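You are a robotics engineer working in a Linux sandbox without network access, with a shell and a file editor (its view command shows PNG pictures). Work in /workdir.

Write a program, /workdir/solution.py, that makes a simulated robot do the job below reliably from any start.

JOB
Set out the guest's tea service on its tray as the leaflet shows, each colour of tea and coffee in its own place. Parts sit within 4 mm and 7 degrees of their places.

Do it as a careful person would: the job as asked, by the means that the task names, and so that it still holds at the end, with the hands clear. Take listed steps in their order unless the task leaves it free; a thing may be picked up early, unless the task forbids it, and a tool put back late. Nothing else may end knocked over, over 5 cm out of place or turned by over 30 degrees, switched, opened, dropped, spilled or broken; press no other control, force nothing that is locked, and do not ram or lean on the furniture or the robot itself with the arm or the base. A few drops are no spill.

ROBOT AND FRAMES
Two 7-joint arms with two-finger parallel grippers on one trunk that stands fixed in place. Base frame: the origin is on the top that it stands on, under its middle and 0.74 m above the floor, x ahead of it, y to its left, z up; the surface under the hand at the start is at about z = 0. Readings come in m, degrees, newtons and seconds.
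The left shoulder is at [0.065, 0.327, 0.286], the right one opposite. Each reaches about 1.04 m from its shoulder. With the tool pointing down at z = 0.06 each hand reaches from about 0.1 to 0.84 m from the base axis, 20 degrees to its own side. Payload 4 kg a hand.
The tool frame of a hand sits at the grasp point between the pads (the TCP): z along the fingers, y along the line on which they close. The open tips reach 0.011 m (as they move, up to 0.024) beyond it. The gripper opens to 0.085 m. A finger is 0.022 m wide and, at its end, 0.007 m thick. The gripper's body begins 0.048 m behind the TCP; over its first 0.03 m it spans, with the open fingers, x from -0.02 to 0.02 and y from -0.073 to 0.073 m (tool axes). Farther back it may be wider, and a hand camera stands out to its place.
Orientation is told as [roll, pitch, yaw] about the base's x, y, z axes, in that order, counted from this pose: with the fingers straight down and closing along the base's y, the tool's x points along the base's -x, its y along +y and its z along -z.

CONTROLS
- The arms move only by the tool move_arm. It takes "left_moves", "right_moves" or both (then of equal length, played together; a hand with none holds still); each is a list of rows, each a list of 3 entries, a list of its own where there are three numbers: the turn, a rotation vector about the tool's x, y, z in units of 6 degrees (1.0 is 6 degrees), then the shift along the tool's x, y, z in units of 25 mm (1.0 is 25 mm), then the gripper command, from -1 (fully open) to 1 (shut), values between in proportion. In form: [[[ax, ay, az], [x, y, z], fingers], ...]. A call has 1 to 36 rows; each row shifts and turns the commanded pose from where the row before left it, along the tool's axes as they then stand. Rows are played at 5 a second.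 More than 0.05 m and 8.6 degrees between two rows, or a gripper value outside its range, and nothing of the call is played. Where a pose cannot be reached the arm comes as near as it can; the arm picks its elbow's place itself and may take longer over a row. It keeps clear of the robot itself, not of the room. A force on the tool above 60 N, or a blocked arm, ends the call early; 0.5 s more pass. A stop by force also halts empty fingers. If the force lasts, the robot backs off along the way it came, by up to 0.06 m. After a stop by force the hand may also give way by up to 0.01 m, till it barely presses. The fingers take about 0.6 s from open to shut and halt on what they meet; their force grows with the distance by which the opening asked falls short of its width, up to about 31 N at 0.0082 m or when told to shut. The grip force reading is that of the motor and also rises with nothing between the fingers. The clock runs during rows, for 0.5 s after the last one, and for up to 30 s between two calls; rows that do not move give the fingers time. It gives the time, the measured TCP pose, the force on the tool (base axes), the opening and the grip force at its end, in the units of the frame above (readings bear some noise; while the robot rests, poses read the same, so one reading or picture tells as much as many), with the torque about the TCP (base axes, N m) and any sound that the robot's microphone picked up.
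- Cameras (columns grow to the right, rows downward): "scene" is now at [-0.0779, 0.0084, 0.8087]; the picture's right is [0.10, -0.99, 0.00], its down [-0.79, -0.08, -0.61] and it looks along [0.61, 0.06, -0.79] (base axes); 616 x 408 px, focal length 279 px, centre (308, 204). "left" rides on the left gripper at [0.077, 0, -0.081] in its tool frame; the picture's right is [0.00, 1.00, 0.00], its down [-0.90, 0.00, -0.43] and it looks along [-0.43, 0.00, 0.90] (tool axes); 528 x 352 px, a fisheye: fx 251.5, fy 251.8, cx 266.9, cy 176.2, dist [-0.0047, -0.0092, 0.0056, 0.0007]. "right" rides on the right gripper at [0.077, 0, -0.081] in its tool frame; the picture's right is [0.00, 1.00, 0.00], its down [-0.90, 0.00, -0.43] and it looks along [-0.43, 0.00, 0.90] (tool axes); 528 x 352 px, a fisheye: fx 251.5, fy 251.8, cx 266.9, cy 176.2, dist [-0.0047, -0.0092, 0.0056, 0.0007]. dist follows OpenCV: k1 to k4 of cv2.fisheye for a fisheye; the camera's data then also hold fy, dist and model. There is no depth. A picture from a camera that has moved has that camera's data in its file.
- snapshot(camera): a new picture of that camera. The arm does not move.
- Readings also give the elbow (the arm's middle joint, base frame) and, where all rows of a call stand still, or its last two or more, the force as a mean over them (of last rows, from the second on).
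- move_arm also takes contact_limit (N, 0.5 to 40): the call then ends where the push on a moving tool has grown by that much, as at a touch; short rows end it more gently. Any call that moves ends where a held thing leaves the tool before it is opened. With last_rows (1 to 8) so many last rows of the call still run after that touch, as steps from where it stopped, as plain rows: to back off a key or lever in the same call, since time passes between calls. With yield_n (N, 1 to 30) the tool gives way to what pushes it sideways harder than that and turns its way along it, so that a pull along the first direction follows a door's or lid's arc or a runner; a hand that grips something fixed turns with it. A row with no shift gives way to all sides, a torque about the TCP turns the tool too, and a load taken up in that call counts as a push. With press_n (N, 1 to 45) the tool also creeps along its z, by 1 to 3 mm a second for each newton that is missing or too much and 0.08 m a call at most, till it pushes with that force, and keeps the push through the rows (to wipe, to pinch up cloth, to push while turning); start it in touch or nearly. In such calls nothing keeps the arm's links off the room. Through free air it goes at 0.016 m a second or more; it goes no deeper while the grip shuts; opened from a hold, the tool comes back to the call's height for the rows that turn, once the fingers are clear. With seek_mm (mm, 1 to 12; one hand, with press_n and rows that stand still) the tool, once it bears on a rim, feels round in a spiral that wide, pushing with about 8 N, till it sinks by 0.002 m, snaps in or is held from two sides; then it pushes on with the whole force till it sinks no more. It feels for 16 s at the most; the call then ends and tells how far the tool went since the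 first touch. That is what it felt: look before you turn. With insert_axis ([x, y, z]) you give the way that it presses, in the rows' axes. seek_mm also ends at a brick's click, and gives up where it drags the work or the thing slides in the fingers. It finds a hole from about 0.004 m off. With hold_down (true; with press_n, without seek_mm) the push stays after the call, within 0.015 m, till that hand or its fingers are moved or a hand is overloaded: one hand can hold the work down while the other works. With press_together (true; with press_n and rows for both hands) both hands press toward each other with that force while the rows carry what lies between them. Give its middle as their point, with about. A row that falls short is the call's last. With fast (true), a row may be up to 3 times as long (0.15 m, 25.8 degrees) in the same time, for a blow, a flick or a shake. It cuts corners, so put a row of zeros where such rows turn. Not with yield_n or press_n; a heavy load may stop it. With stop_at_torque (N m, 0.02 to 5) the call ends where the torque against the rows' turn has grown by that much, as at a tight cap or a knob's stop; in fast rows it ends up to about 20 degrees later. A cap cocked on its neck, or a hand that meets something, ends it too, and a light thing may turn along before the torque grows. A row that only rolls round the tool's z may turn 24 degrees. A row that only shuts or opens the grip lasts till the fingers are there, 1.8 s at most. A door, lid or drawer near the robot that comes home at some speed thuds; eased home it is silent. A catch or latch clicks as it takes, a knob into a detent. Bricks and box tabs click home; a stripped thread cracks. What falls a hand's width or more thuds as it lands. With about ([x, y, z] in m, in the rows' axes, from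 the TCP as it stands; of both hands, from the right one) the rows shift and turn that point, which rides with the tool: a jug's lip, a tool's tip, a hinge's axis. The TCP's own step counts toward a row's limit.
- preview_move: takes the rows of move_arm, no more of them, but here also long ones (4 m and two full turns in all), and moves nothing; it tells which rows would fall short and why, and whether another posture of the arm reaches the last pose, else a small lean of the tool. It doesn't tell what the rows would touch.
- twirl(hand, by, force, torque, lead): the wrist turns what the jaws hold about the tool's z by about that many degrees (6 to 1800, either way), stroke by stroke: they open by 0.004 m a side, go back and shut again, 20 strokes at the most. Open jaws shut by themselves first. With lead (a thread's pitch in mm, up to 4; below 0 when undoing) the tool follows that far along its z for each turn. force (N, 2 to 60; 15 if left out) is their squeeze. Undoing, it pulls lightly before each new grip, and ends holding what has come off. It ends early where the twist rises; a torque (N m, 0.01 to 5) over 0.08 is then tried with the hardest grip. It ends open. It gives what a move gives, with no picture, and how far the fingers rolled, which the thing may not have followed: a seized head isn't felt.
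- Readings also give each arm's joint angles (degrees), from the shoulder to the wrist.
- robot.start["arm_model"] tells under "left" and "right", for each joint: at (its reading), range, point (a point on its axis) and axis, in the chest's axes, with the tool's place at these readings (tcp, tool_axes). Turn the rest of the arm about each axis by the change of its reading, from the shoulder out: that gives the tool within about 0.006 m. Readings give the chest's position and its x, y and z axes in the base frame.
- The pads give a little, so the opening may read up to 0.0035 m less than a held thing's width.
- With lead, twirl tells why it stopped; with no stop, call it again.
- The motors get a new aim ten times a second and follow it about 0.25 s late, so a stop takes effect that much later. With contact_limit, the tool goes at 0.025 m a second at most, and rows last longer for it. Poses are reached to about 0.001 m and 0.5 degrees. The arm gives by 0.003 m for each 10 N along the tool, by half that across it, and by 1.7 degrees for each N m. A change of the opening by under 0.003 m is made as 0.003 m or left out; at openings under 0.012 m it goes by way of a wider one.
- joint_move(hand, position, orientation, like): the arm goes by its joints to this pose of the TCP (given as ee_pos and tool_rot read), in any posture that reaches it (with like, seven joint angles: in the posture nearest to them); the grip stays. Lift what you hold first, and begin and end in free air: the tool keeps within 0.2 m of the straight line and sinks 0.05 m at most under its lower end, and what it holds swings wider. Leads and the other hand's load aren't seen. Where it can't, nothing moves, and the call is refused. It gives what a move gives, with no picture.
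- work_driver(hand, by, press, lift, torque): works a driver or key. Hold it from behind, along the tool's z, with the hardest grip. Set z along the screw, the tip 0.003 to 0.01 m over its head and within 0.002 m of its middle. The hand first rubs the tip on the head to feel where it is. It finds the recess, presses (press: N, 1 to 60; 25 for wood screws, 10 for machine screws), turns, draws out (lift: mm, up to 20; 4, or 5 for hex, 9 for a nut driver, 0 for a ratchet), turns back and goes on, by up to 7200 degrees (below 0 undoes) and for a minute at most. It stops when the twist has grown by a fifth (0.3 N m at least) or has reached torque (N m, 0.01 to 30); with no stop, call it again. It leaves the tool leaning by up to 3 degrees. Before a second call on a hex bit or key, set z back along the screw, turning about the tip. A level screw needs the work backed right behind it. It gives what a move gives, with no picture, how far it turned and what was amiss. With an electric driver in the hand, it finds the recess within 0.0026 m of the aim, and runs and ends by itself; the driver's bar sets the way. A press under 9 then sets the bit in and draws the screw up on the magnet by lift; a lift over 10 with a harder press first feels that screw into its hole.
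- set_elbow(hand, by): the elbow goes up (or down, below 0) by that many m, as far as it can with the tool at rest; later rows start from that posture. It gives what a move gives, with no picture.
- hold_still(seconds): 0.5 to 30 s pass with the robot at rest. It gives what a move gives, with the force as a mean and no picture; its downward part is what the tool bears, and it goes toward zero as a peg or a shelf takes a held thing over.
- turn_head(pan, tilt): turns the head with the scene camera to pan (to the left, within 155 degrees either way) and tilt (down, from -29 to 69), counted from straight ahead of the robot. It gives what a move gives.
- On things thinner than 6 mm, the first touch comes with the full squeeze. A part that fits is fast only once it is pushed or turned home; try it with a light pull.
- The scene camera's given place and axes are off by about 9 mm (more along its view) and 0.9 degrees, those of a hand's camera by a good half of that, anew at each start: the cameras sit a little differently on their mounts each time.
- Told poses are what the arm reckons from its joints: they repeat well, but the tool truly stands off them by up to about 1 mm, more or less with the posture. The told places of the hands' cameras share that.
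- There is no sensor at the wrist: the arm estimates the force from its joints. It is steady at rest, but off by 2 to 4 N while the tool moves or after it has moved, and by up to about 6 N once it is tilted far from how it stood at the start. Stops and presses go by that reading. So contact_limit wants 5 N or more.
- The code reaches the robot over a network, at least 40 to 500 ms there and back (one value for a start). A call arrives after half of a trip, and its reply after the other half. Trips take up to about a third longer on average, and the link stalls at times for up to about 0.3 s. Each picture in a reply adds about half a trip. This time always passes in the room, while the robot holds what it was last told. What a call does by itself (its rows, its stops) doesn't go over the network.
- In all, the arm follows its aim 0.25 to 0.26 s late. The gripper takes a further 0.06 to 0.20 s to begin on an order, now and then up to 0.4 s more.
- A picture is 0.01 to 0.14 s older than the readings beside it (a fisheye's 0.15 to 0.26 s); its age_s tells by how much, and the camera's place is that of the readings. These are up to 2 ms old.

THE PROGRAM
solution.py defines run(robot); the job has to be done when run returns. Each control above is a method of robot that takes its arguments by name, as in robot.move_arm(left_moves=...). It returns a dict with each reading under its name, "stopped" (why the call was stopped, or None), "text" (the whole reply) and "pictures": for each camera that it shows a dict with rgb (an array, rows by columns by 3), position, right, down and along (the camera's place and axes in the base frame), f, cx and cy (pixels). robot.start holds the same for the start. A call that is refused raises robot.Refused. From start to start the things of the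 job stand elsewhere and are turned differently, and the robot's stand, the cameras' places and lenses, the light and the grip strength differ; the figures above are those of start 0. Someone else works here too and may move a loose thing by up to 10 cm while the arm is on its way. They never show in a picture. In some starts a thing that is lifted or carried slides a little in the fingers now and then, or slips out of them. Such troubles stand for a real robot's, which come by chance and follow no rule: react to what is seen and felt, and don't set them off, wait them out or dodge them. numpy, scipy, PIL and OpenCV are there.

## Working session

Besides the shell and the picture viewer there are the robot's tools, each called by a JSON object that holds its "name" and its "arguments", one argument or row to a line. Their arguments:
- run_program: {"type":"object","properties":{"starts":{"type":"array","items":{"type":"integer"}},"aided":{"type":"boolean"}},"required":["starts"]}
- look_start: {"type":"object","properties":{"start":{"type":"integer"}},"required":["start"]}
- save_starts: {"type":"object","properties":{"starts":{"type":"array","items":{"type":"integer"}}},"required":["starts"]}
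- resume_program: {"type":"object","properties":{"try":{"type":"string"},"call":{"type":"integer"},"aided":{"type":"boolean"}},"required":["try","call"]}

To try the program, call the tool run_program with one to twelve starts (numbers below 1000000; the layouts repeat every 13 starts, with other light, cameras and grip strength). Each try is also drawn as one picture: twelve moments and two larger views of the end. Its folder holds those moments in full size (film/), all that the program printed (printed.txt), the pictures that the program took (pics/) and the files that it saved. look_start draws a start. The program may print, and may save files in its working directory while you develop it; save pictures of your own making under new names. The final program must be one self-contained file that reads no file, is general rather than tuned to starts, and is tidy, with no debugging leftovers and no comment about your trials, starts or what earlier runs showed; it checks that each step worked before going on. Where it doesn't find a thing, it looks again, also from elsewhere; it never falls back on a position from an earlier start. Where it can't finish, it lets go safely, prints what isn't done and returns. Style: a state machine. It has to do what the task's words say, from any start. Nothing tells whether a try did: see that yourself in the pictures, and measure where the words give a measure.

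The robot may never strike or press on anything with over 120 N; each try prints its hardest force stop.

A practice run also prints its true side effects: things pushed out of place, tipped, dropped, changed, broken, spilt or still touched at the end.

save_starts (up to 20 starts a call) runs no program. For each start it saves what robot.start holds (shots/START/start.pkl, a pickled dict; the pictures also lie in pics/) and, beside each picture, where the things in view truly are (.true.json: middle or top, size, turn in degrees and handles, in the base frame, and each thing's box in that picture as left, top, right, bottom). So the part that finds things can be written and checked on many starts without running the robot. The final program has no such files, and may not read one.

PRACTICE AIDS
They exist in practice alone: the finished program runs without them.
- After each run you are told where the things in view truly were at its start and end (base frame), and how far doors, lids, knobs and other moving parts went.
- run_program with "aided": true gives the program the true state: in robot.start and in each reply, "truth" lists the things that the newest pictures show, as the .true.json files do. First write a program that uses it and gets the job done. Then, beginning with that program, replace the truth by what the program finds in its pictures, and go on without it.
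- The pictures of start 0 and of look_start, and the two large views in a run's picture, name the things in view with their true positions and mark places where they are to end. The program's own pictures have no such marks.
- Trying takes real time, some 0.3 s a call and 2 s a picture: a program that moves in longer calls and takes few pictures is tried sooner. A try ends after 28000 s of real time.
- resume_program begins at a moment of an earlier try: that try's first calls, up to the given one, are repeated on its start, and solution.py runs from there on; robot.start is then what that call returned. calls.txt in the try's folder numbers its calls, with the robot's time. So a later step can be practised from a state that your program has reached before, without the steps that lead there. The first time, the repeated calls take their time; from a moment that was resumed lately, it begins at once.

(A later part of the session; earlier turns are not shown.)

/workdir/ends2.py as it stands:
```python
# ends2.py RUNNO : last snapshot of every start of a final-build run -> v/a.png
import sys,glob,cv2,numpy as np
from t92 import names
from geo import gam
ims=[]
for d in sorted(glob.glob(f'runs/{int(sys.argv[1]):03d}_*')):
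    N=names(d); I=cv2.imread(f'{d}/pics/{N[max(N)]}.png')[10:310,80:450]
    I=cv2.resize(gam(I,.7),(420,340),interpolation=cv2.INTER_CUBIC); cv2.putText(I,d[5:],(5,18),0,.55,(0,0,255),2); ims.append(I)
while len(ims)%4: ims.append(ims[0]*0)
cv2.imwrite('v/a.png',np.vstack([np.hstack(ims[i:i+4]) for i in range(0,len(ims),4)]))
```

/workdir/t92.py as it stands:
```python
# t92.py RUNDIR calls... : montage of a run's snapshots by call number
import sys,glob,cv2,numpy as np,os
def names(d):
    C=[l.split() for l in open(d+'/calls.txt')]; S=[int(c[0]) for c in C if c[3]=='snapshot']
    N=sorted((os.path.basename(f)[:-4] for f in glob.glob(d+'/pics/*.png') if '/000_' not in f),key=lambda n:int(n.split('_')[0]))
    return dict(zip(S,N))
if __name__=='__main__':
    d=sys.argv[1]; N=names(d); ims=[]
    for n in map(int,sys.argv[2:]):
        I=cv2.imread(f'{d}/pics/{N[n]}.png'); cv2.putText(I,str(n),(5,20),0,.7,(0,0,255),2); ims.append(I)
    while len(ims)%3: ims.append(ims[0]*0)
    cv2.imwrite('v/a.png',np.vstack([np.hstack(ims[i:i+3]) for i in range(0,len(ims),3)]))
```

{"name": "run_program", "arguments": {
  "starts": [116,117,118,119,121,122,123,124,125,126,127,128]
}}

```text
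start 116: the program ran to its end; ended at 1165 s after 512 calls; force stops 0; side effects: none; picture: runs/044_start116/film.png
truly, at the start (base frame, m): tea tray middle [0.53, 0.365, 0.017], turned 90.0 degrees; saucer middle [0.448, 0.015, 0.019], turned 90.0 degrees; coffee cup middle [0.698, 0.019, 0.037], turned 86.0 degrees; small water bottle middle [0.404, 0.146, 0.075], turned 29.0 degrees; saucer middle [0.574, 0.015, 0.019], turned 90.0 degrees; coffee cup middle [0.727, 0.339, 0.028], turned 113.0 degrees; small water bottle middle [0.485, 0.139, 0.075], turned 25.0 degrees; welcome card middle [0.59, 0.132, 0.052], turned 90.0 degrees; lower divider middle [0.42, 0.623, 0.025], turned 90.0 degrees; upper divider middle [0.48, 0.623, 0.029], turned 90.0 degrees; breakfast tea carton middle [0.548, 0.663, 0.034], turned 90.0 degrees; mint tea carton middle [0.485, 0.724, 0.034], turned 135.0 degrees; camomile tea carton middle [0.549, 0.57, 0.034], turned -93.0 degrees; berry tea carton middle [0.548, 0.735, 0.034], turned 90.0 degrees; coffee capsule middle [0.721, 0.659, 0.02], turned 83.0 degrees; coffee capsule middle [0.625, 0.685, 0.023], turned -159.0 degrees
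truly, at the end (base frame, m): tea tray middle [0.53, 0.365, 0.017], turned 90.0 degrees; saucer middle [0.596, 0.257, 0.017], turned 120.0 degrees; coffee cup middle [0.597, 0.264, 0.044], turned 90.0 degrees; small water bottle middle [0.455, 0.303, 0.073], turned 59.0 degrees; saucer middle [0.597, 0.368, 0.017], turned 120.0 degrees; coffee cup middle [0.597, 0.373, 0.044], turned 90.0 degrees; small water bottle middle [0.456, 0.237, 0.073], turned 40.0 degrees; welcome card middle [0.448, 0.376, 0.05], turned 90.0 degrees; lower divider middle [0.459, 0.473, 0.024], turned 90.0 degrees; upper divider middle [0.459, 0.473, 0.028], turned 0.0 degrees; breakfast tea carton middle [0.435, 0.45, 0.033], turned 90.0 degrees; mint tea carton middle [0.435, 0.498, 0.033], turned 90.0 degrees; camomile tea carton middle [0.484, 0.449, 0.033], turned -90.0 degrees; berry tea carton middle [0.483, 0.498, 0.033], turned 90.0 degrees; coffee capsule middle [0.63, 0.504, 0.021], turned 82.0 degrees; coffee capsule middle [0.631, 0.451, 0.021], turned -174.0 degrees

start 117: the program ran to its end; ended at 918 s after 455 calls; force stops 0; side effects: none; picture: runs/044_start117/film.png
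truly, at the start (base frame, m): tea tray middle [0.53, 0.065, 0.017], turned 90.0 degrees; saucer middle [0.449, -0.299, 0.019], turned 93.0 degrees; coffee cup middle [0.694, -0.305, 0.037], turned -148.0 degrees; small water bottle middle [0.419, -0.179, 0.075], turned 93.0 degrees; saucer middle [0.575, -0.292, 0.019], turned 93.0 degrees; coffee cup middle [0.671, -0.188, 0.037], turned 93.0 degrees; small water bottle middle [0.518, -0.172, 0.075], turned 151.0 degrees; welcome card middle [0.584, -0.174, 0.052], turned 93.0 degrees; lower divider middle [0.42, 0.323, 0.025], turned 90.0 degrees; upper divider middle [0.48, 0.323, 0.029], turned 90.0 degrees; breakfast tea carton middle [0.548, 0.363, 0.034], turned 90.0 degrees; mint tea carton middle [0.464, 0.461, 0.034], turned -153.0 degrees; camomile tea carton middle [0.548, 0.291, 0.034], turned 90.0 degrees; berry tea carton middle [0.548, 0.435, 0.034], turned 90.0 degrees; coffee capsule middle [0.699, 0.491, 0.014], turned -117.0 degrees; coffee capsule middle [0.613, 0.363, 0.023], turned 90.0 degrees
truly, at the end (base frame, m): tea tray middle [0.53, 0.065, 0.017], turned 90.0 degrees; saucer middle [0.596, -0.043, 0.017], turned 109.0 degrees; coffee cup middle [0.597, -0.034, 0.044], turned 88.0 degrees; small water bottle middle [0.456, 0.003, 0.073], turned 108.0 degrees; saucer middle [0.596, 0.068, 0.017], turned 124.0 degrees; coffee cup middle [0.597, 0.076, 0.044], turned 90.0 degrees; small water bottle middle [0.455, -0.063, 0.073], turned 151.0 degrees; welcome card middle [0.45, 0.076, 0.05], turned 90.0 degrees; lower divider middle [0.459, 0.173, 0.024], turned 90.0 degrees; upper divider middle [0.459, 0.173, 0.028], turned 0.0 degrees; breakfast tea carton middle [0.434, 0.148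, 0.033], turned 90.0 degrees; mint tea carton middle [0.435, 0.197, 0.033], turned -180.0 degrees; camomile tea carton middle [0.482, 0.149, 0.033], turned 90.0 degrees; berry tea carton middle [0.484, 0.197, 0.033], turned 90.0 degrees; coffee capsule middle [0.63, 0.204, 0.021], turned -147.0 degrees; coffee capsule middle [0.63, 0.151, 0.021], turned 75.0 degrees

start 118: the program ran to its end; ended at 1541 s after 709 calls; force stops 0; side effects: none; picture: runs/044_start118/film.png
truly, at the start (base frame, m): tea tray middle [0.53, 0.365, 0.017], turned 90.0 degrees; saucer middle [0.448, 0.015, 0.019], turned 90.0 degrees; coffee cup middle [0.679, -0.079, 0.026], turned -30.0 degrees; small water bottle middle [0.245, 0.102, 0.066], turned -69.0 degrees; saucer middle [0.574, 0.015, 0.019], turned 90.0 degrees; coffee cup middle [0.723, 0.21, 0.028], turned 77.0 degrees; small water bottle middle [0.51, 0.137, 0.075], turned 90.0 degrees; welcome card middle [0.59, 0.132, 0.052], turned 90.0 degrees; lower divider middle [0.42, 0.623, 0.025], turned 90.0 degrees; upper divider middle [0.48, 0.623, 0.029], turned 90.0 degrees; breakfast tea carton middle [0.548, 0.663, 0.034], turned 90.0 degrees; mint tea carton middle [0.485, 0.711, 0.034], turned 117.0 degrees; camomile tea carton middle [0.551, 0.598, 0.034], turned 120.0 degrees; berry tea carton middle [0.467, 0.769, 0.034], turned -88.0 degrees; coffee capsule middle [0.711, 0.53, 0.014], turned -158.0 degrees; coffee capsule middle [0.613, 0.663, 0.023], turned 90.0 degrees
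truly, at the end (base frame, m): tea tray middle [0.53, 0.365, 0.017], turned 90.0 degrees; saucer middle [0.596, 0.257, 0.017], turned 138.0 degrees; coffee cup middle [0.596, 0.267, 0.044], turned 90.0 degrees; small water bottle middle [0.456, 0.237, 0.073], turned -24.0 degrees; saucer middle [0.596, 0.368, 0.017], turned 125.0 degrees; coffee cup middle [0.597, 0.376, 0.044], turned 88.0 degrees; small water bottle middle [0.456, 0.304, 0.073], turned 105.0 degrees; welcome card middle [0.448, 0.375, 0.05], turned 90.0 degrees; lower divider middle [0.459, 0.473, 0.024], turned 90.0 degrees; upper divider middle [0.459, 0.473, 0.028], turned 0.0 degrees; breakfast tea carton middle [0.435, 0.45, 0.033], turned 90.0 degrees; mint tea carton middle [0.436, 0.498, 0.033], turned 90.0 degrees; camomile tea carton middle [0.484, 0.449, 0.033], turned 91.0 degrees; berry tea carton middle [0.484, 0.498, 0.033], turned -90.0 degrees; coffee capsule middle [0.63, 0.451, 0.021], turned -158.0 degrees; coffee capsule middle [0.631, 0.505, 0.021], turned 75.0 degrees
carry: the left hand fell short: stopped in row 4 (left hand): the held thing left the tool; the commanded pose is now the measured one
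carry: the left hand fell short: stopped in row 7 (left hand): the held thing left the tool; the commanded pose is now the measured one
carry: the left hand fell short: stopped in row 6 (left hand): the held thing left the tool; the commanded pose is now the measured one

start 119: the program ran to its end; ended at 1277 s after 517 calls; force stops 0; side effects: none; picture: runs/044_start119/film.png
truly, at the start (base frame, m): tea tray middle [0.53, 0.315, 0.017], turned 90.0 degrees; saucer middle [0.448, -0.035, 0.019], turned 90.0 degrees; coffee cup middle [0.676, -0.047, 0.037], turned 90.0 degrees; small water bottle middle [0.252, 0.015, 0.066], turned -56.0 degrees; saucer middle [0.574, -0.035, 0.019], turned 90.0 degrees; coffee cup middle [0.706, 0.16, 0.028], turned -83.0 degrees; small water bottle middle [0.496, 0.086, 0.075], turned -4.0 degrees; welcome card middle [0.59, 0.082, 0.052], turned 90.0 degrees; lower divider middle [0.42, 0.573, 0.025], turned 90.0 degrees; upper divider middle [0.48, 0.573, 0.029], turned 90.0 degrees; breakfast tea carton middle [0.519, 0.592, 0.034], turned 18.0 degrees; mint tea carton middle [0.477, 0.668, 0.034], turned -174.0 degrees; camomile tea carton middle [0.547, 0.523, 0.034], turned 100.0 degrees; berry tea carton middle [0.548, 0.685, 0.034], turned 90.0 degrees; coffee capsule middle [0.712, 0.736, 0.019], turned -109.0 degrees; coffee capsule middle [0.613, 0.613, 0.023], turned 90.0 degrees
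truly, at the end (base frame, m): tea tray middle [0.53, 0.315, 0.017], turned 90.0 degrees; saucer middle [0.596, 0.207, 0.017], turned 120.0 degrees; coffee cup middle [0.597, 0.216, 0.044], turned 90.0 degrees; small water bottle middle [0.456, 0.188, 0.073], turned -11.0 degrees; saucer middle [0.596, 0.317, 0.017], turned 120.0 degrees; coffee cup middle [0.596, 0.327, 0.044], turned 91.0 degrees; small water bottle middle [0.456, 0.254, 0.073], turned 12.0 degrees; welcome card middle [0.45, 0.326, 0.05], turned 90.0 degrees; upper divider middle [0.46, 0.423, 0.028], turned 180.0 degrees; breakfast tea carton middle [0.435, 0.399, 0.033], turned 0.0 degrees; mint tea carton middle [0.435, 0.448, 0.033], turned 180.0 degrees; camomile tea carton middle [0.484, 0.399, 0.033], turned 90.0 degrees; berry tea carton middle [0.483, 0.448, 0.033], turned 91.0 degrees; coffee capsule middle [0.631, 0.454, 0.021], turned -123.0 degrees; coffee capsule middle [0.631, 0.401, 0.021], turned 75.0 degrees; coffee capsule middle [0.583, 0.401, 0.021], turned -163.0 degrees

start 121: the program ran to its end; ended at 1172 s after 495 calls; force stops 0; side effects: none; picture: runs/044_start121/film.png
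truly, at the start (base frame, m): tea tray middle [0.53, 0.315, 0.017], turned 90.0 degrees; saucer middle [0.448, -0.035, 0.019], turned 90.0 degrees; coffee cup middle [0.711, -0.049, 0.037], turned -40.0 degrees; small water bottle middle [0.245, 0.027, 0.066], turned 96.0 degrees; saucer middle [0.574, -0.035, 0.019], turned 90.0 degrees; coffee cup middle [0.676, 0.063, 0.037], turned 90.0 degrees; small water bottle middle [0.51, 0.087, 0.075], turned 90.0 degrees; welcome card middle [0.59, 0.082, 0.052], turned 90.0 degrees; lower divider middle [0.42, 0.573, 0.025], turned 90.0 degrees; upper divider middle [0.48, 0.573, 0.029], turned 90.0 degrees; breakfast tea carton middle [0.548, 0.613, 0.034], turned 90.0 degrees; mint tea carton middle [0.477, 0.667, 0.034], turned -66.0 degrees; camomile tea carton middle [0.548, 0.541, 0.034], turned 90.0 degrees; berry tea carton middle [0.548, 0.685, 0.034], turned 90.0 degrees; coffee capsule middle [0.632, 0.736, 0.019], turned -176.0 degrees; coffee capsule middle [0.613, 0.613, 0.023], turned 90.0 degrees
truly, at the end (base frame, m): tea tray middle [0.53, 0.315, 0.017], turned 90.0 degrees; saucer middle [0.596, 0.207, 0.017], turned 120.0 degrees; coffee cup middle [0.596, 0.216, 0.044], turned 90.0 degrees; small water bottle middle [0.456, 0.187, 0.073], turned 141.0 degrees; saucer middle [0.596, 0.318, 0.017], turned 120.0 degrees; coffee cup middle [0.597, 0.326, 0.044], turned 90.0 degrees; small water bottle middle [0.454, 0.252, 0.073], turned 105.0 degrees; welcome card middle [0.449, 0.325, 0.05], turned 90.0 degrees; lower divider middle [0.459, 0.423, 0.024], turned 90.0 degrees; upper divider middle [0.459, 0.423, 0.028], turned 0.0 degrees; breakfast tea carton middle [0.435, 0.4, 0.033],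 turned 90.0 degrees; mint tea carton middle [0.435, 0.448, 0.033], turned -90.0 degrees; camomile tea carton middle [0.484, 0.4, 0.033], turned 90.0 degrees; berry tea carton middle [0.483, 0.448, 0.033], turned 90.0 degrees; coffee capsule middle [0.631, 0.454, 0.021], turned 141.0 degrees; coffee capsule middle [0.631, 0.402, 0.021], turned 75.0 degrees

start 122: the program ran to its end; ended at 1091 s after 522 calls; force stops 0; side effects: none; picture: runs/044_start122/film.png
truly, at the start (base frame, m): tea tray middle [0.53, 0.315, 0.017], turned 90.0 degrees; saucer middle [0.448, -0.035, 0.019], turned 90.0 degrees; coffee cup middle [0.733, -0.041, 0.028], turned -81.0 degrees; small water bottle middle [0.425, 0.087, 0.075], turned 90.0 degrees; saucer middle [0.574, -0.035, 0.019], turned 90.0 degrees; coffee cup middle [0.676, 0.063, 0.037], turned 90.0 degrees; small water bottle middle [0.515, 0.098, 0.075], turned 137.0 degrees; welcome card middle [0.59, 0.082, 0.052], turned 90.0 degrees; lower divider middle [0.42, 0.573, 0.025], turned 90.0 degrees; upper divider middle [0.48, 0.573, 0.029], turned 90.0 degrees; breakfast tea carton middle [0.548, 0.613, 0.034], turned 90.0 degrees; mint tea carton middle [0.458, 0.708, 0.034], turned -141.0 degrees; camomile tea carton middle [0.548, 0.541, 0.034], turned 90.0 degrees; berry tea carton middle [0.524, 0.702, 0.034], turned 59.0 degrees; coffee capsule middle [0.711, 0.405, 0.014], turned 115.0 degrees; coffee capsule middle [0.613, 0.613, 0.023], turned 90.0 degrees
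truly, at the end (base frame, m): tea tray middle [0.53, 0.315, 0.017], turned 90.0 degrees; saucer middle [0.596, 0.207, 0.017], turned 93.0 degrees; coffee cup middle [0.597, 0.215, 0.044], turned 91.0 degrees; small water bottle middle [0.455, 0.186, 0.073], turned 105.0 degrees; saucer middle [0.596, 0.318, 0.017], turned 120.0 degrees; coffee cup middle [0.596, 0.326, 0.044], turned 89.0 degrees; small water bottle middle [0.456, 0.253, 0.073], turned 152.0 degrees; welcome card middle [0.449, 0.324, 0.05], turned 90.0 degrees; lower divider middle [0.459, 0.423, 0.024], turned 90.0 degrees; upper divider middle [0.459, 0.423, 0.028], turned 0.0 degrees; breakfast tea carton middle [0.435, 0.399, 0.033], turned 90.0 degrees; mint tea carton middle [0.434, 0.446, 0.033], turned -180.0 degrees; camomile tea carton middle [0.484, 0.399, 0.033], turned 90.0 degrees; berry tea carton middle [0.483, 0.447, 0.033], turned 0.0 degrees; coffee capsule middle [0.631, 0.401, 0.021], turned 115.0 degrees; coffee capsule middle [0.63, 0.454, 0.021], turned 75.0 degrees
carry: the left hand fell short: stopped in row 11 (left hand): the held thing left the tool; the commanded pose is now the measured one
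carry: the left hand fell short: stopped in row 16 (left hand): the held thing left the tool; the commanded pose is now the measured one

start 123: the simulator could not run this start; take another

start 124: the program ran to its end; ended at 1568 s after 652 calls; force stops 0; side effects: none; picture: runs/044_start124/film.png
truly, at the start (base frame, m): tea tray middle [0.53, 0.465, 0.017], turned 90.0 degrees; saucer middle [0.448, 0.115, 0.019], turned 90.0 degrees; coffee cup middle [0.701, 0.058, 0.037], turned -69.0 degrees; small water bottle middle [0.234, 0.122, 0.066], turned -14.0 degrees; saucer middle [0.574, 0.115, 0.019], turned 90.0 degrees; coffee cup middle [0.665, 0.235, 0.037], turned -79.0 degrees; small water bottle middle [0.523, 0.243, 0.075], turned 0.0 degrees; welcome card middle [0.59, 0.232, 0.052], turned 90.0 degrees; lower divider middle [0.42, 0.732, 0.025], turned 90.0 degrees; upper divider middle [0.48, 0.731, 0.029], turned 90.0 degrees; breakfast tea carton middle [0.542, 0.785, 0.034], turned -176.0 degrees; mint tea carton middle [0.446, 0.867, 0.034], turned -125.0 degrees; camomile tea carton middle [0.548, 0.699, 0.034], turned 90.0 degrees; berry tea carton middle [0.518, 0.847, 0.034], turned -48.0 degrees; coffee capsule middle [0.715, 0.377, 0.014], turned 11.0 degrees; coffee capsule middle [0.613, 0.771, 0.023], turned 90.0 degrees
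truly, at the end (base frame, m): tea tray middle [0.53, 0.465, 0.017], turned 90.0 degrees; saucer middle [0.596, 0.357, 0.017], turned 120.0 degrees; coffee cup middle [0.596, 0.366, 0.044], turned 91.0 degrees; small water bottle middle [0.456, 0.336, 0.073], turned 31.0 degrees; saucer middle [0.596, 0.468, 0.017], turned 120.0 degrees; coffee cup middle [0.596, 0.475, 0.044], turned 91.0 degrees; small water bottle middle [0.456, 0.403, 0.073], turned 15.0 degrees; welcome card middle [0.448, 0.474, 0.05], turned 90.0 degrees; lower divider middle [0.459, 0.573, 0.024], turned 90.0 degrees; upper divider middle [0.459, 0.573, 0.028], turned 0.0 degrees; breakfast tea carton middle [0.435, 0.549, 0.033], turned -180.0 degrees; mint tea carton middle [0.435, 0.598, 0.033], turned 180.0 degrees; camomile tea carton middle [0.484, 0.549, 0.033], turned 90.0 degrees; berry tea carton middle [0.483, 0.598, 0.033], turned -90.0 degrees; coffee capsule middle [0.631, 0.551, 0.021], turned 26.0 degrees; coffee capsule middle [0.63, 0.605, 0.021], turned 75.0 degrees
carry: the left hand fell short: stopped in row 10 (left hand): the held thing left the tool; the commanded pose is now the measured one
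carry: the left hand fell short: stopped in row 17 (left hand): the held thing left the tool; the commanded pose is now the measured one
carry: the left hand fell short: stopped in row 3 (left hand): the held thing left the tool; the commanded pose is now the measured one

start 125: the program ran to its end; ended at 1136 s after 511 calls; force stops 0; side effects: none; picture: runs/044_start125/film.png
truly, at the start (base frame, m): tea tray middle [0.524, 0.452, 0.017], turned 90.0 degrees; saucer middle [0.453, 0.087, 0.019], turned 89.0 degrees; coffee cup middle [0.694, 0.069, 0.037], turned -113.0 degrees; small water bottle middle [0.409, 0.187, 0.075], turned 88.0 degrees; saucer middle [0.579, 0.085, 0.019], turned 89.0 degrees; coffee cup middle [0.705, 0.177, 0.037], turned 77.0 degrees; small water bottle middle [0.517, 0.208, 0.075], turned 89.0 degrees; welcome card middle [0.596, 0.202, 0.052], turned 89.0 degrees; lower divider middle [0.423, 0.708, 0.025], turned 90.0 degrees; upper divider middle [0.483, 0.708, 0.029], turned 90.0 degrees; breakfast tea carton middle [0.551, 0.748, 0.034], turned 90.0 degrees; mint tea carton middle [0.468, 0.82, 0.034], turned 90.0 degrees; camomile tea carton middle [0.527, 0.686, 0.034], turned 174.0 degrees; berry tea carton middle [0.558, 0.854, 0.034], turned -140.0 degrees; coffee capsule middle [0.726, 0.709, 0.019], turned -142.0 degrees; coffee capsule middle [0.616, 0.748, 0.023], turned 90.0 degrees
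truly, at the end (base frame, m): tea tray middle [0.524, 0.452, 0.017], turned 90.0 degrees; saucer middle [0.591, 0.344, 0.017], turned 120.0 degrees; coffee cup middle [0.592, 0.353, 0.044], turned 90.0 degrees; small water bottle middle [0.45, 0.324, 0.073], turned 103.0 degrees; saucer middle [0.59, 0.455, 0.017], turned 135.0 degrees; coffee cup middle [0.59, 0.463, 0.044], turned 91.0 degrees; small water bottle middle [0.449, 0.39, 0.073], turned 119.0 degrees; welcome card middle [0.444, 0.461, 0.05], turned 90.0 degrees; lower divider middle [0.452, 0.559, 0.024], turned 90.0 degrees; upper divider middle [0.452, 0.559, 0.028], turned 1.0 degrees; breakfast tea carton middle [0.428, 0.536, 0.033], turned 91.0 degrees; mint tea carton middle [0.428, 0.583, 0.033], turned 91.0 degrees; camomile tea carton middle [0.477, 0.535, 0.033], turned -179.0 degrees; berry tea carton middle [0.475, 0.582, 0.033], turned -90.0 degrees; coffee capsule middle [0.623, 0.591, 0.021], turned -144.0 degrees; coffee capsule middle [0.625, 0.538, 0.021], turned 75.0 degrees

start 126: the program ran to its end; ended at 979 s after 487 calls; force stops 0; side effects: none; picture: runs/044_start126/film.png
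truly, at the start (base frame, m): tea tray middle [0.53, 0.465, 0.017], turned 90.0 degrees; saucer middle [0.448, 0.115, 0.019], turned 90.0 degrees; coffee cup middle [0.721, 0.333, 0.028], turned 84.0 degrees; small water bottle middle [0.425, 0.237, 0.075], turned 90.0 degrees; saucer middle [0.574, 0.115, 0.019], turned 90.0 degrees; coffee cup middle [0.69, 0.083, 0.037], turned 77.0 degrees; small water bottle middle [0.492, 0.254, 0.075], turned 96.0 degrees; welcome card middle [0.59, 0.232, 0.052], turned 90.0 degrees; lower divider middle [0.42, 0.731, 0.025], turned 90.0 degrees; upper divider middle [0.48, 0.73, 0.029], turned 90.0 degrees; breakfast tea carton middle [0.548, 0.769, 0.034], turned 90.0 degrees; mint tea carton middle [0.466, 0.842, 0.034], turned 90.0 degrees; camomile tea carton middle [0.548, 0.697, 0.034], turned 90.0 degrees; berry tea carton middle [0.549, 0.841, 0.034], turned 90.0 degrees; coffee capsule middle [0.721, 0.788, 0.02], turned -140.0 degrees; coffee capsule middle [0.613, 0.769, 0.023], turned 90.0 degrees
truly, at the end (base frame, m): tea tray middle [0.53, 0.465, 0.017], turned 90.0 degrees; saucer middle [0.596, 0.358, 0.017], turned 119.0 degrees; coffee cup middle [0.597, 0.476, 0.044], turned 90.0 degrees; small water bottle middle [0.455, 0.337, 0.073], turned 105.0 degrees; saucer middle [0.596, 0.467, 0.017], turned 120.0 degrees; coffee cup middle [0.596, 0.367, 0.044], turned 90.0 degrees; small water bottle middle [0.455, 0.404, 0.073], turned 111.0 degrees; welcome card middle [0.45, 0.476, 0.05], turned 90.0 degrees; lower divider middle [0.459, 0.573, 0.024], turned 90.0 degrees; upper divider middle [0.459, 0.573, 0.028], turned 0.0 degrees; breakfast tea carton middle [0.435, 0.549, 0.033], turned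 90.0 degrees; mint tea carton middle [0.435, 0.598, 0.033], turned 90.0 degrees; camomile tea carton middle [0.484, 0.549, 0.033], turned 90.0 degrees; berry tea carton middle [0.483, 0.598, 0.033], turned 90.0 degrees; coffee capsule middle [0.63, 0.605, 0.021], turned -127.0 degrees; coffee capsule middle [0.631, 0.551, 0.021], turned 74.0 degrees

start 127: the program ran to its end; ended at 1358 s after 581 calls; force stops 0; side effects: none; picture: runs/044_start127/film.png
truly, at the start (base frame, m): tea tray middle [0.53, 0.465, 0.017], turned 90.0 degrees; saucer middle [0.448, 0.115, 0.019], turned 90.0 degrees; coffee cup middle [0.725, 0.016, 0.022], turned -148.0 degrees; small water bottle middle [0.307, 0.194, 0.066], turned 48.0 degrees; saucer middle [0.574, 0.115, 0.019], turned 90.0 degrees; coffee cup middle [0.699, 0.225, 0.037], turned -143.0 degrees; small water bottle middle [0.51, 0.237, 0.075], turned 90.0 degrees; welcome card middle [0.59, 0.232, 0.052], turned 90.0 degrees; lower divider middle [0.42, 0.723, 0.025], turned 90.0 degrees; upper divider middle [0.48, 0.723, 0.029], turned 90.0 degrees; breakfast tea carton middle [0.533, 0.749, 0.034], turned 95.0 degrees; mint tea carton middle [0.467, 0.866, 0.034], turned -53.0 degrees; camomile tea carton middle [0.548, 0.691, 0.034], turned 90.0 degrees; berry tea carton middle [0.548, 0.835, 0.034], turned 90.0 degrees; coffee capsule middle [0.677, 0.702, 0.023], turned 160.0 degrees; coffee capsule middle [0.613, 0.763, 0.023], turned 90.0 degrees
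truly, at the end (base frame, m): tea tray middle [0.53, 0.465, 0.017], turned 90.0 degrees; saucer middle [0.597, 0.357, 0.017], turned 121.0 degrees; coffee cup middle [0.597, 0.366, 0.044], turned 91.0 degrees; small water bottle middle [0.455, 0.336, 0.073], turned 79.0 degrees; saucer middle [0.596, 0.468, 0.017], turned 120.0 degrees; coffee cup middle [0.596, 0.477, 0.044], turned 90.0 degrees; small water bottle middle [0.456, 0.403, 0.073], turned 104.0 degrees; welcome card middle [0.452, 0.475, 0.05], turned 90.0 degrees; lower divider middle [0.459, 0.573, 0.024], turned 90.0 degrees; upper divider middle [0.458, 0.573, 0.028], turned 0.0 degrees; breakfast tea carton middle [0.435, 0.55, 0.033], turned 90.0 degrees; mint tea carton middle [0.435, 0.598, 0.033], turned -90.0 degrees; camomile tea carton middle [0.483, 0.549, 0.033], turned 90.0 degrees; berry tea carton middle [0.484, 0.597, 0.033], turned 90.0 degrees; coffee capsule middle [0.63, 0.604, 0.021], turned 145.0 degrees; coffee capsule middle [0.63, 0.552, 0.021], turned 75.0 degrees
carry: the left hand fell short: stopped in row 19 (left hand): the held thing left the tool; the commanded pose is now the measured one

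start 128: the program ran to its end; ended at 956 s after 455 calls; force stops 0; side effects: none; picture: runs/044_start128/film.png
truly, at the start (base frame, m): tea tray middle [0.53, -0.035, 0.017], turned 90.0 degrees; saucer middle [0.45, -0.403, 0.019], turned 93.0 degrees; coffee cup middle [0.726, -0.374, 0.028], turned -165.0 degrees; small water bottle middle [0.42, -0.282, 0.075], turned 93.0 degrees; saucer middle [0.576, -0.396, 0.019], turned 93.0 degrees; coffee cup middle [0.722, -0.09, 0.028], turned 89.0 degrees; small water bottle middle [0.643, -0.298, 0.075], turned 177.0 degrees; welcome card middle [0.585, -0.278, 0.052], turned 93.0 degrees; lower divider middle [0.42, 0.223, 0.025], turned 90.0 degrees; upper divider middle [0.48, 0.223, 0.029], turned 90.0 degrees; breakfast tea carton middle [0.564, 0.245, 0.034], turned -88.0 degrees; mint tea carton middle [0.465, 0.335, 0.034], turned 90.0 degrees; camomile tea carton middle [0.548, 0.191, 0.034], turned 90.0 degrees; berry tea carton middle [0.548, 0.335, 0.034], turned 90.0 degrees; coffee capsule middle [0.734, 0.302, 0.014], turned -19.0 degrees; coffee capsule middle [0.616, 0.241, 0.023], turned 177.0 degrees
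truly, at the end (base frame, m): tea tray middle [0.53, -0.035, 0.017], turned 90.0 degrees; saucer middle [0.596, -0.143, 0.017], turned 122.0 degrees; coffee cup middle [0.599, -0.135, 0.044], turned 89.0 degrees; small water bottle middle [0.455, -0.098, 0.073], turned 108.0 degrees; saucer middle [0.596, -0.034, 0.017], turned 124.0 degrees; coffee cup middle [0.596, -0.025, 0.044], turned 90.0 degrees; small water bottle middle [0.455, -0.163, 0.073], turned -168.0 degrees; welcome card middle [0.448, -0.026, 0.05], turned 90.0 degrees; lower divider middle [0.459, 0.073, 0.024], turned 90.0 degrees; upper divider middle [0.46, 0.073, 0.028], turned 0.0 degrees; breakfast tea carton middle [0.436, 0.048, 0.033], turned -90.0 degrees; mint tea carton middle [0.435, 0.097, 0.033], turned 90.0 degrees; camomile tea carton middle [0.484, 0.049, 0.033], turned 90.0 degrees; berry tea carton middle [0.484, 0.097, 0.033], turned 90.0 degrees; coffee capsule middle [0.631, 0.103, 0.021], turned -34.0 degrees; coffee capsule middle [0.631, 0.05, 0.021], turned 162.0 degrees
```

```bash
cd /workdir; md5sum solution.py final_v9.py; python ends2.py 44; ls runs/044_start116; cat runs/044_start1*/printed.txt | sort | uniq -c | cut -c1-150
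```

```text
68fb664794c02c94708639be1b45ecaf  solution.py
68fb664794c02c94708639be1b45ecaf  final_v9.py
calls.txt
film
film.png
pics
printed.txt
solution.py
      1 carry: the left hand fell short: stopped in row 10 (left hand): the held thing left the tool; the commanded pose is now the measured one
      1 carry: the left hand fell short: stopped in row 11 (left hand): the held thing left the tool; the commanded pose is now the measured one
      1 carry: the left hand fell short: stopped in row 16 (left hand): the held thing left the tool; the commanded pose is now the measured one
      1 carry: the left hand fell short: stopped in row 17 (left hand): the held thing left the tool; the commanded pose is now the measured one
      1 carry: the left hand fell short: stopped in row 19 (left hand): the held thing left the tool; the commanded pose is now the measured one
      1 carry: the left hand fell short: stopped in row 3 (left hand): the held thing left the tool; the commanded pose is now the measured one
      1 carry: the left hand fell short: stopped in row 4 (left hand): the held thing left the tool; the commanded pose is now the measured one
      1 carry: the left hand fell short: stopped in row 6 (left hand): the held thing left the tool; the commanded pose is now the measured one
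      1 carry: the left hand fell short: stopped in row 7 (left hand): the held thing left the tool; the commanded pose is now the measured one
```

View /workdir/v/a.png

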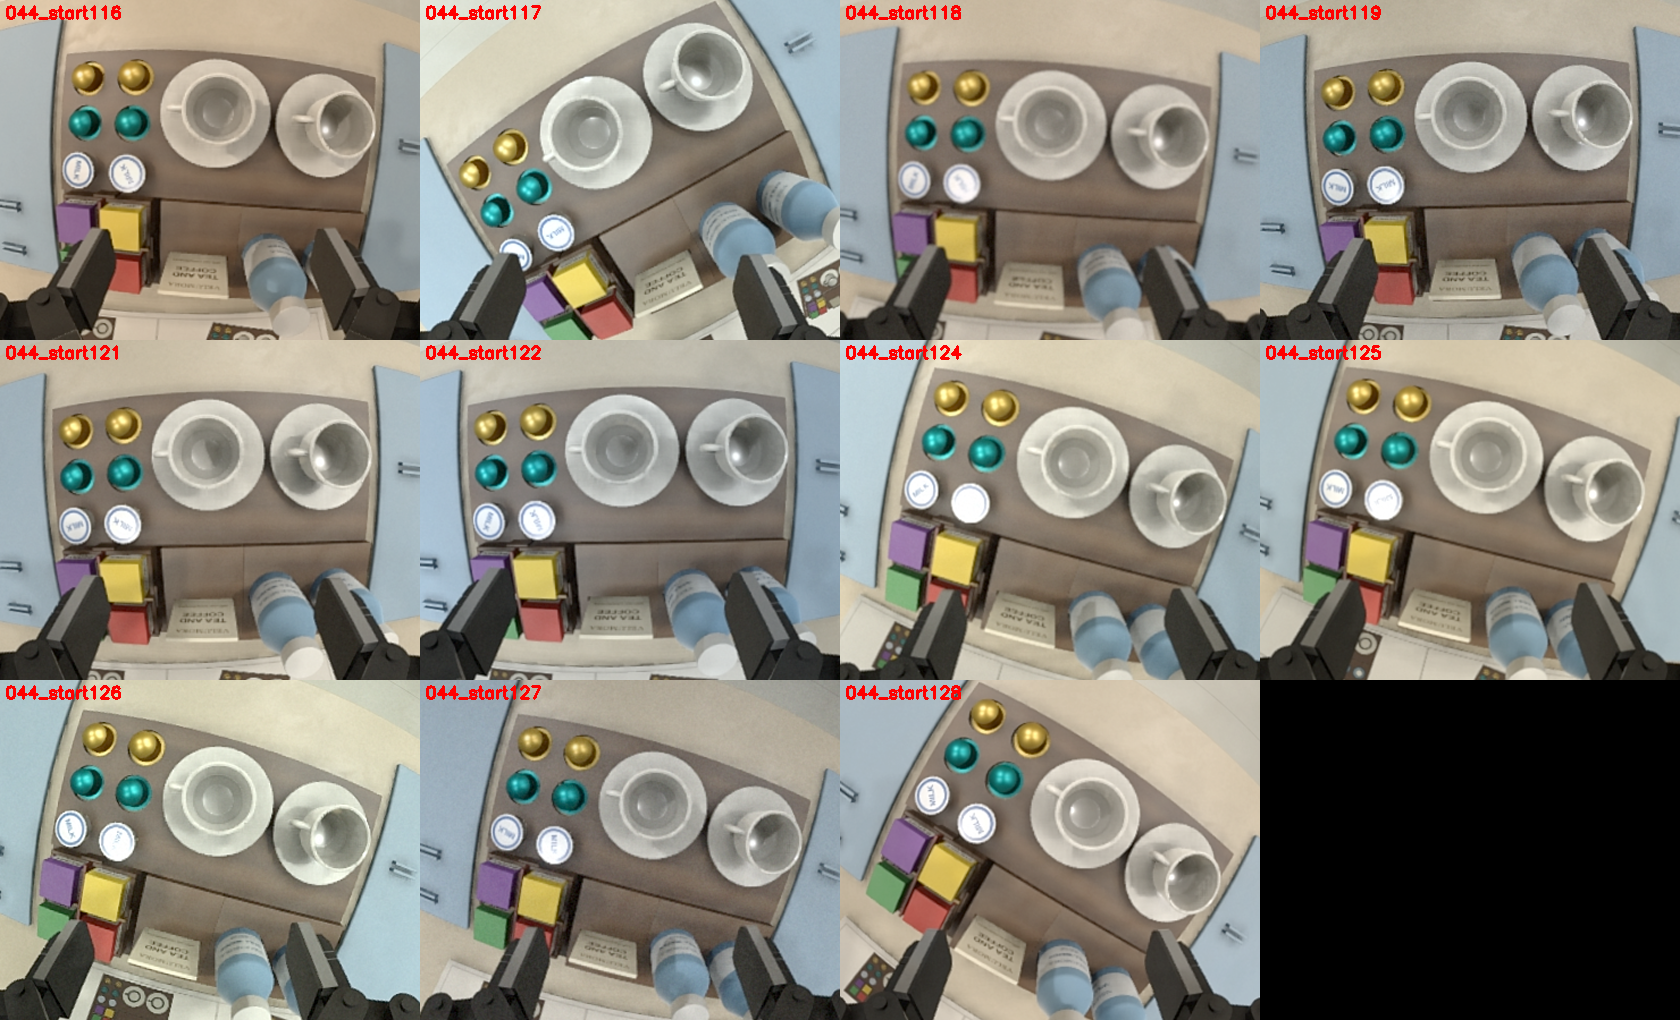

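```bash
cd /workdir && md5sum solution.py final_v9.py && wc -l solution.py && python -m py_compile solution.py && echo compiled && grep -nE "open\(|pickle|np\.load|imread|imwrite|truth|\.save\(|DEBUG|TODO|trial|earlier run|start [0-9]" solution.py | head -20; echo ---; grep -nE "^(import|from) " solution.py; echo ---; sed -n 1,40p solution.py; echo ---; ls -d */ | head -30
```

```text
68fb664794c02c94708639be1b45ecaf  solution.py
68fb664794c02c94708639be1b45ecaf  final_v9.py
2449 solution.py
compiled
---
3:import copy
4:import itertools
5:from collections import Counter
6:from dataclasses import dataclass, replace
7:from enum import Enum, auto
8:from functools import lru_cache
10:import cv2
11:import numpy as np
12:from scipy import ndimage
13:from scipy.spatial.transform import Rotation
---
"""Sets out the guest's tea service on its tray, step by step as the leaflet shows."""

import copy
import itertools
from collections import Counter
from dataclasses import dataclass, replace
from enum import Enum, auto
from functools import lru_cache

import cv2
import numpy as np
from scipy import ndimage
from scipy.spatial.transform import Rotation

MM = 0.001
EX, EY, EZ = np.eye(3)
DOWN = np.diag([-1.0, 1.0, -1.0])


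class Trouble(Exception):
    """A step did not go as planned."""


# --------------------------------------------------------------------------- geometry

def turn(vector):
    """The rotation matrix of a rotation vector."""
    return cv2.Rodrigues(np.asarray(vector, float))[0]


def turn_of(matrix):
    """The rotation vector of a rotation matrix."""
    return Rotation.from_matrix(matrix).as_rotvec()


def about(axis, degrees):
    return turn(np.asarray(axis, float) * np.radians(degrees))


def unit(v):
---
__pycache__/
pics/
runs/
shots/
src/
src_v1/
src_v2/
src_v3/
src_v4/
src_v5/
src_v6/
src_v7/
src_v8/
src_v9/
start0/
v/
```

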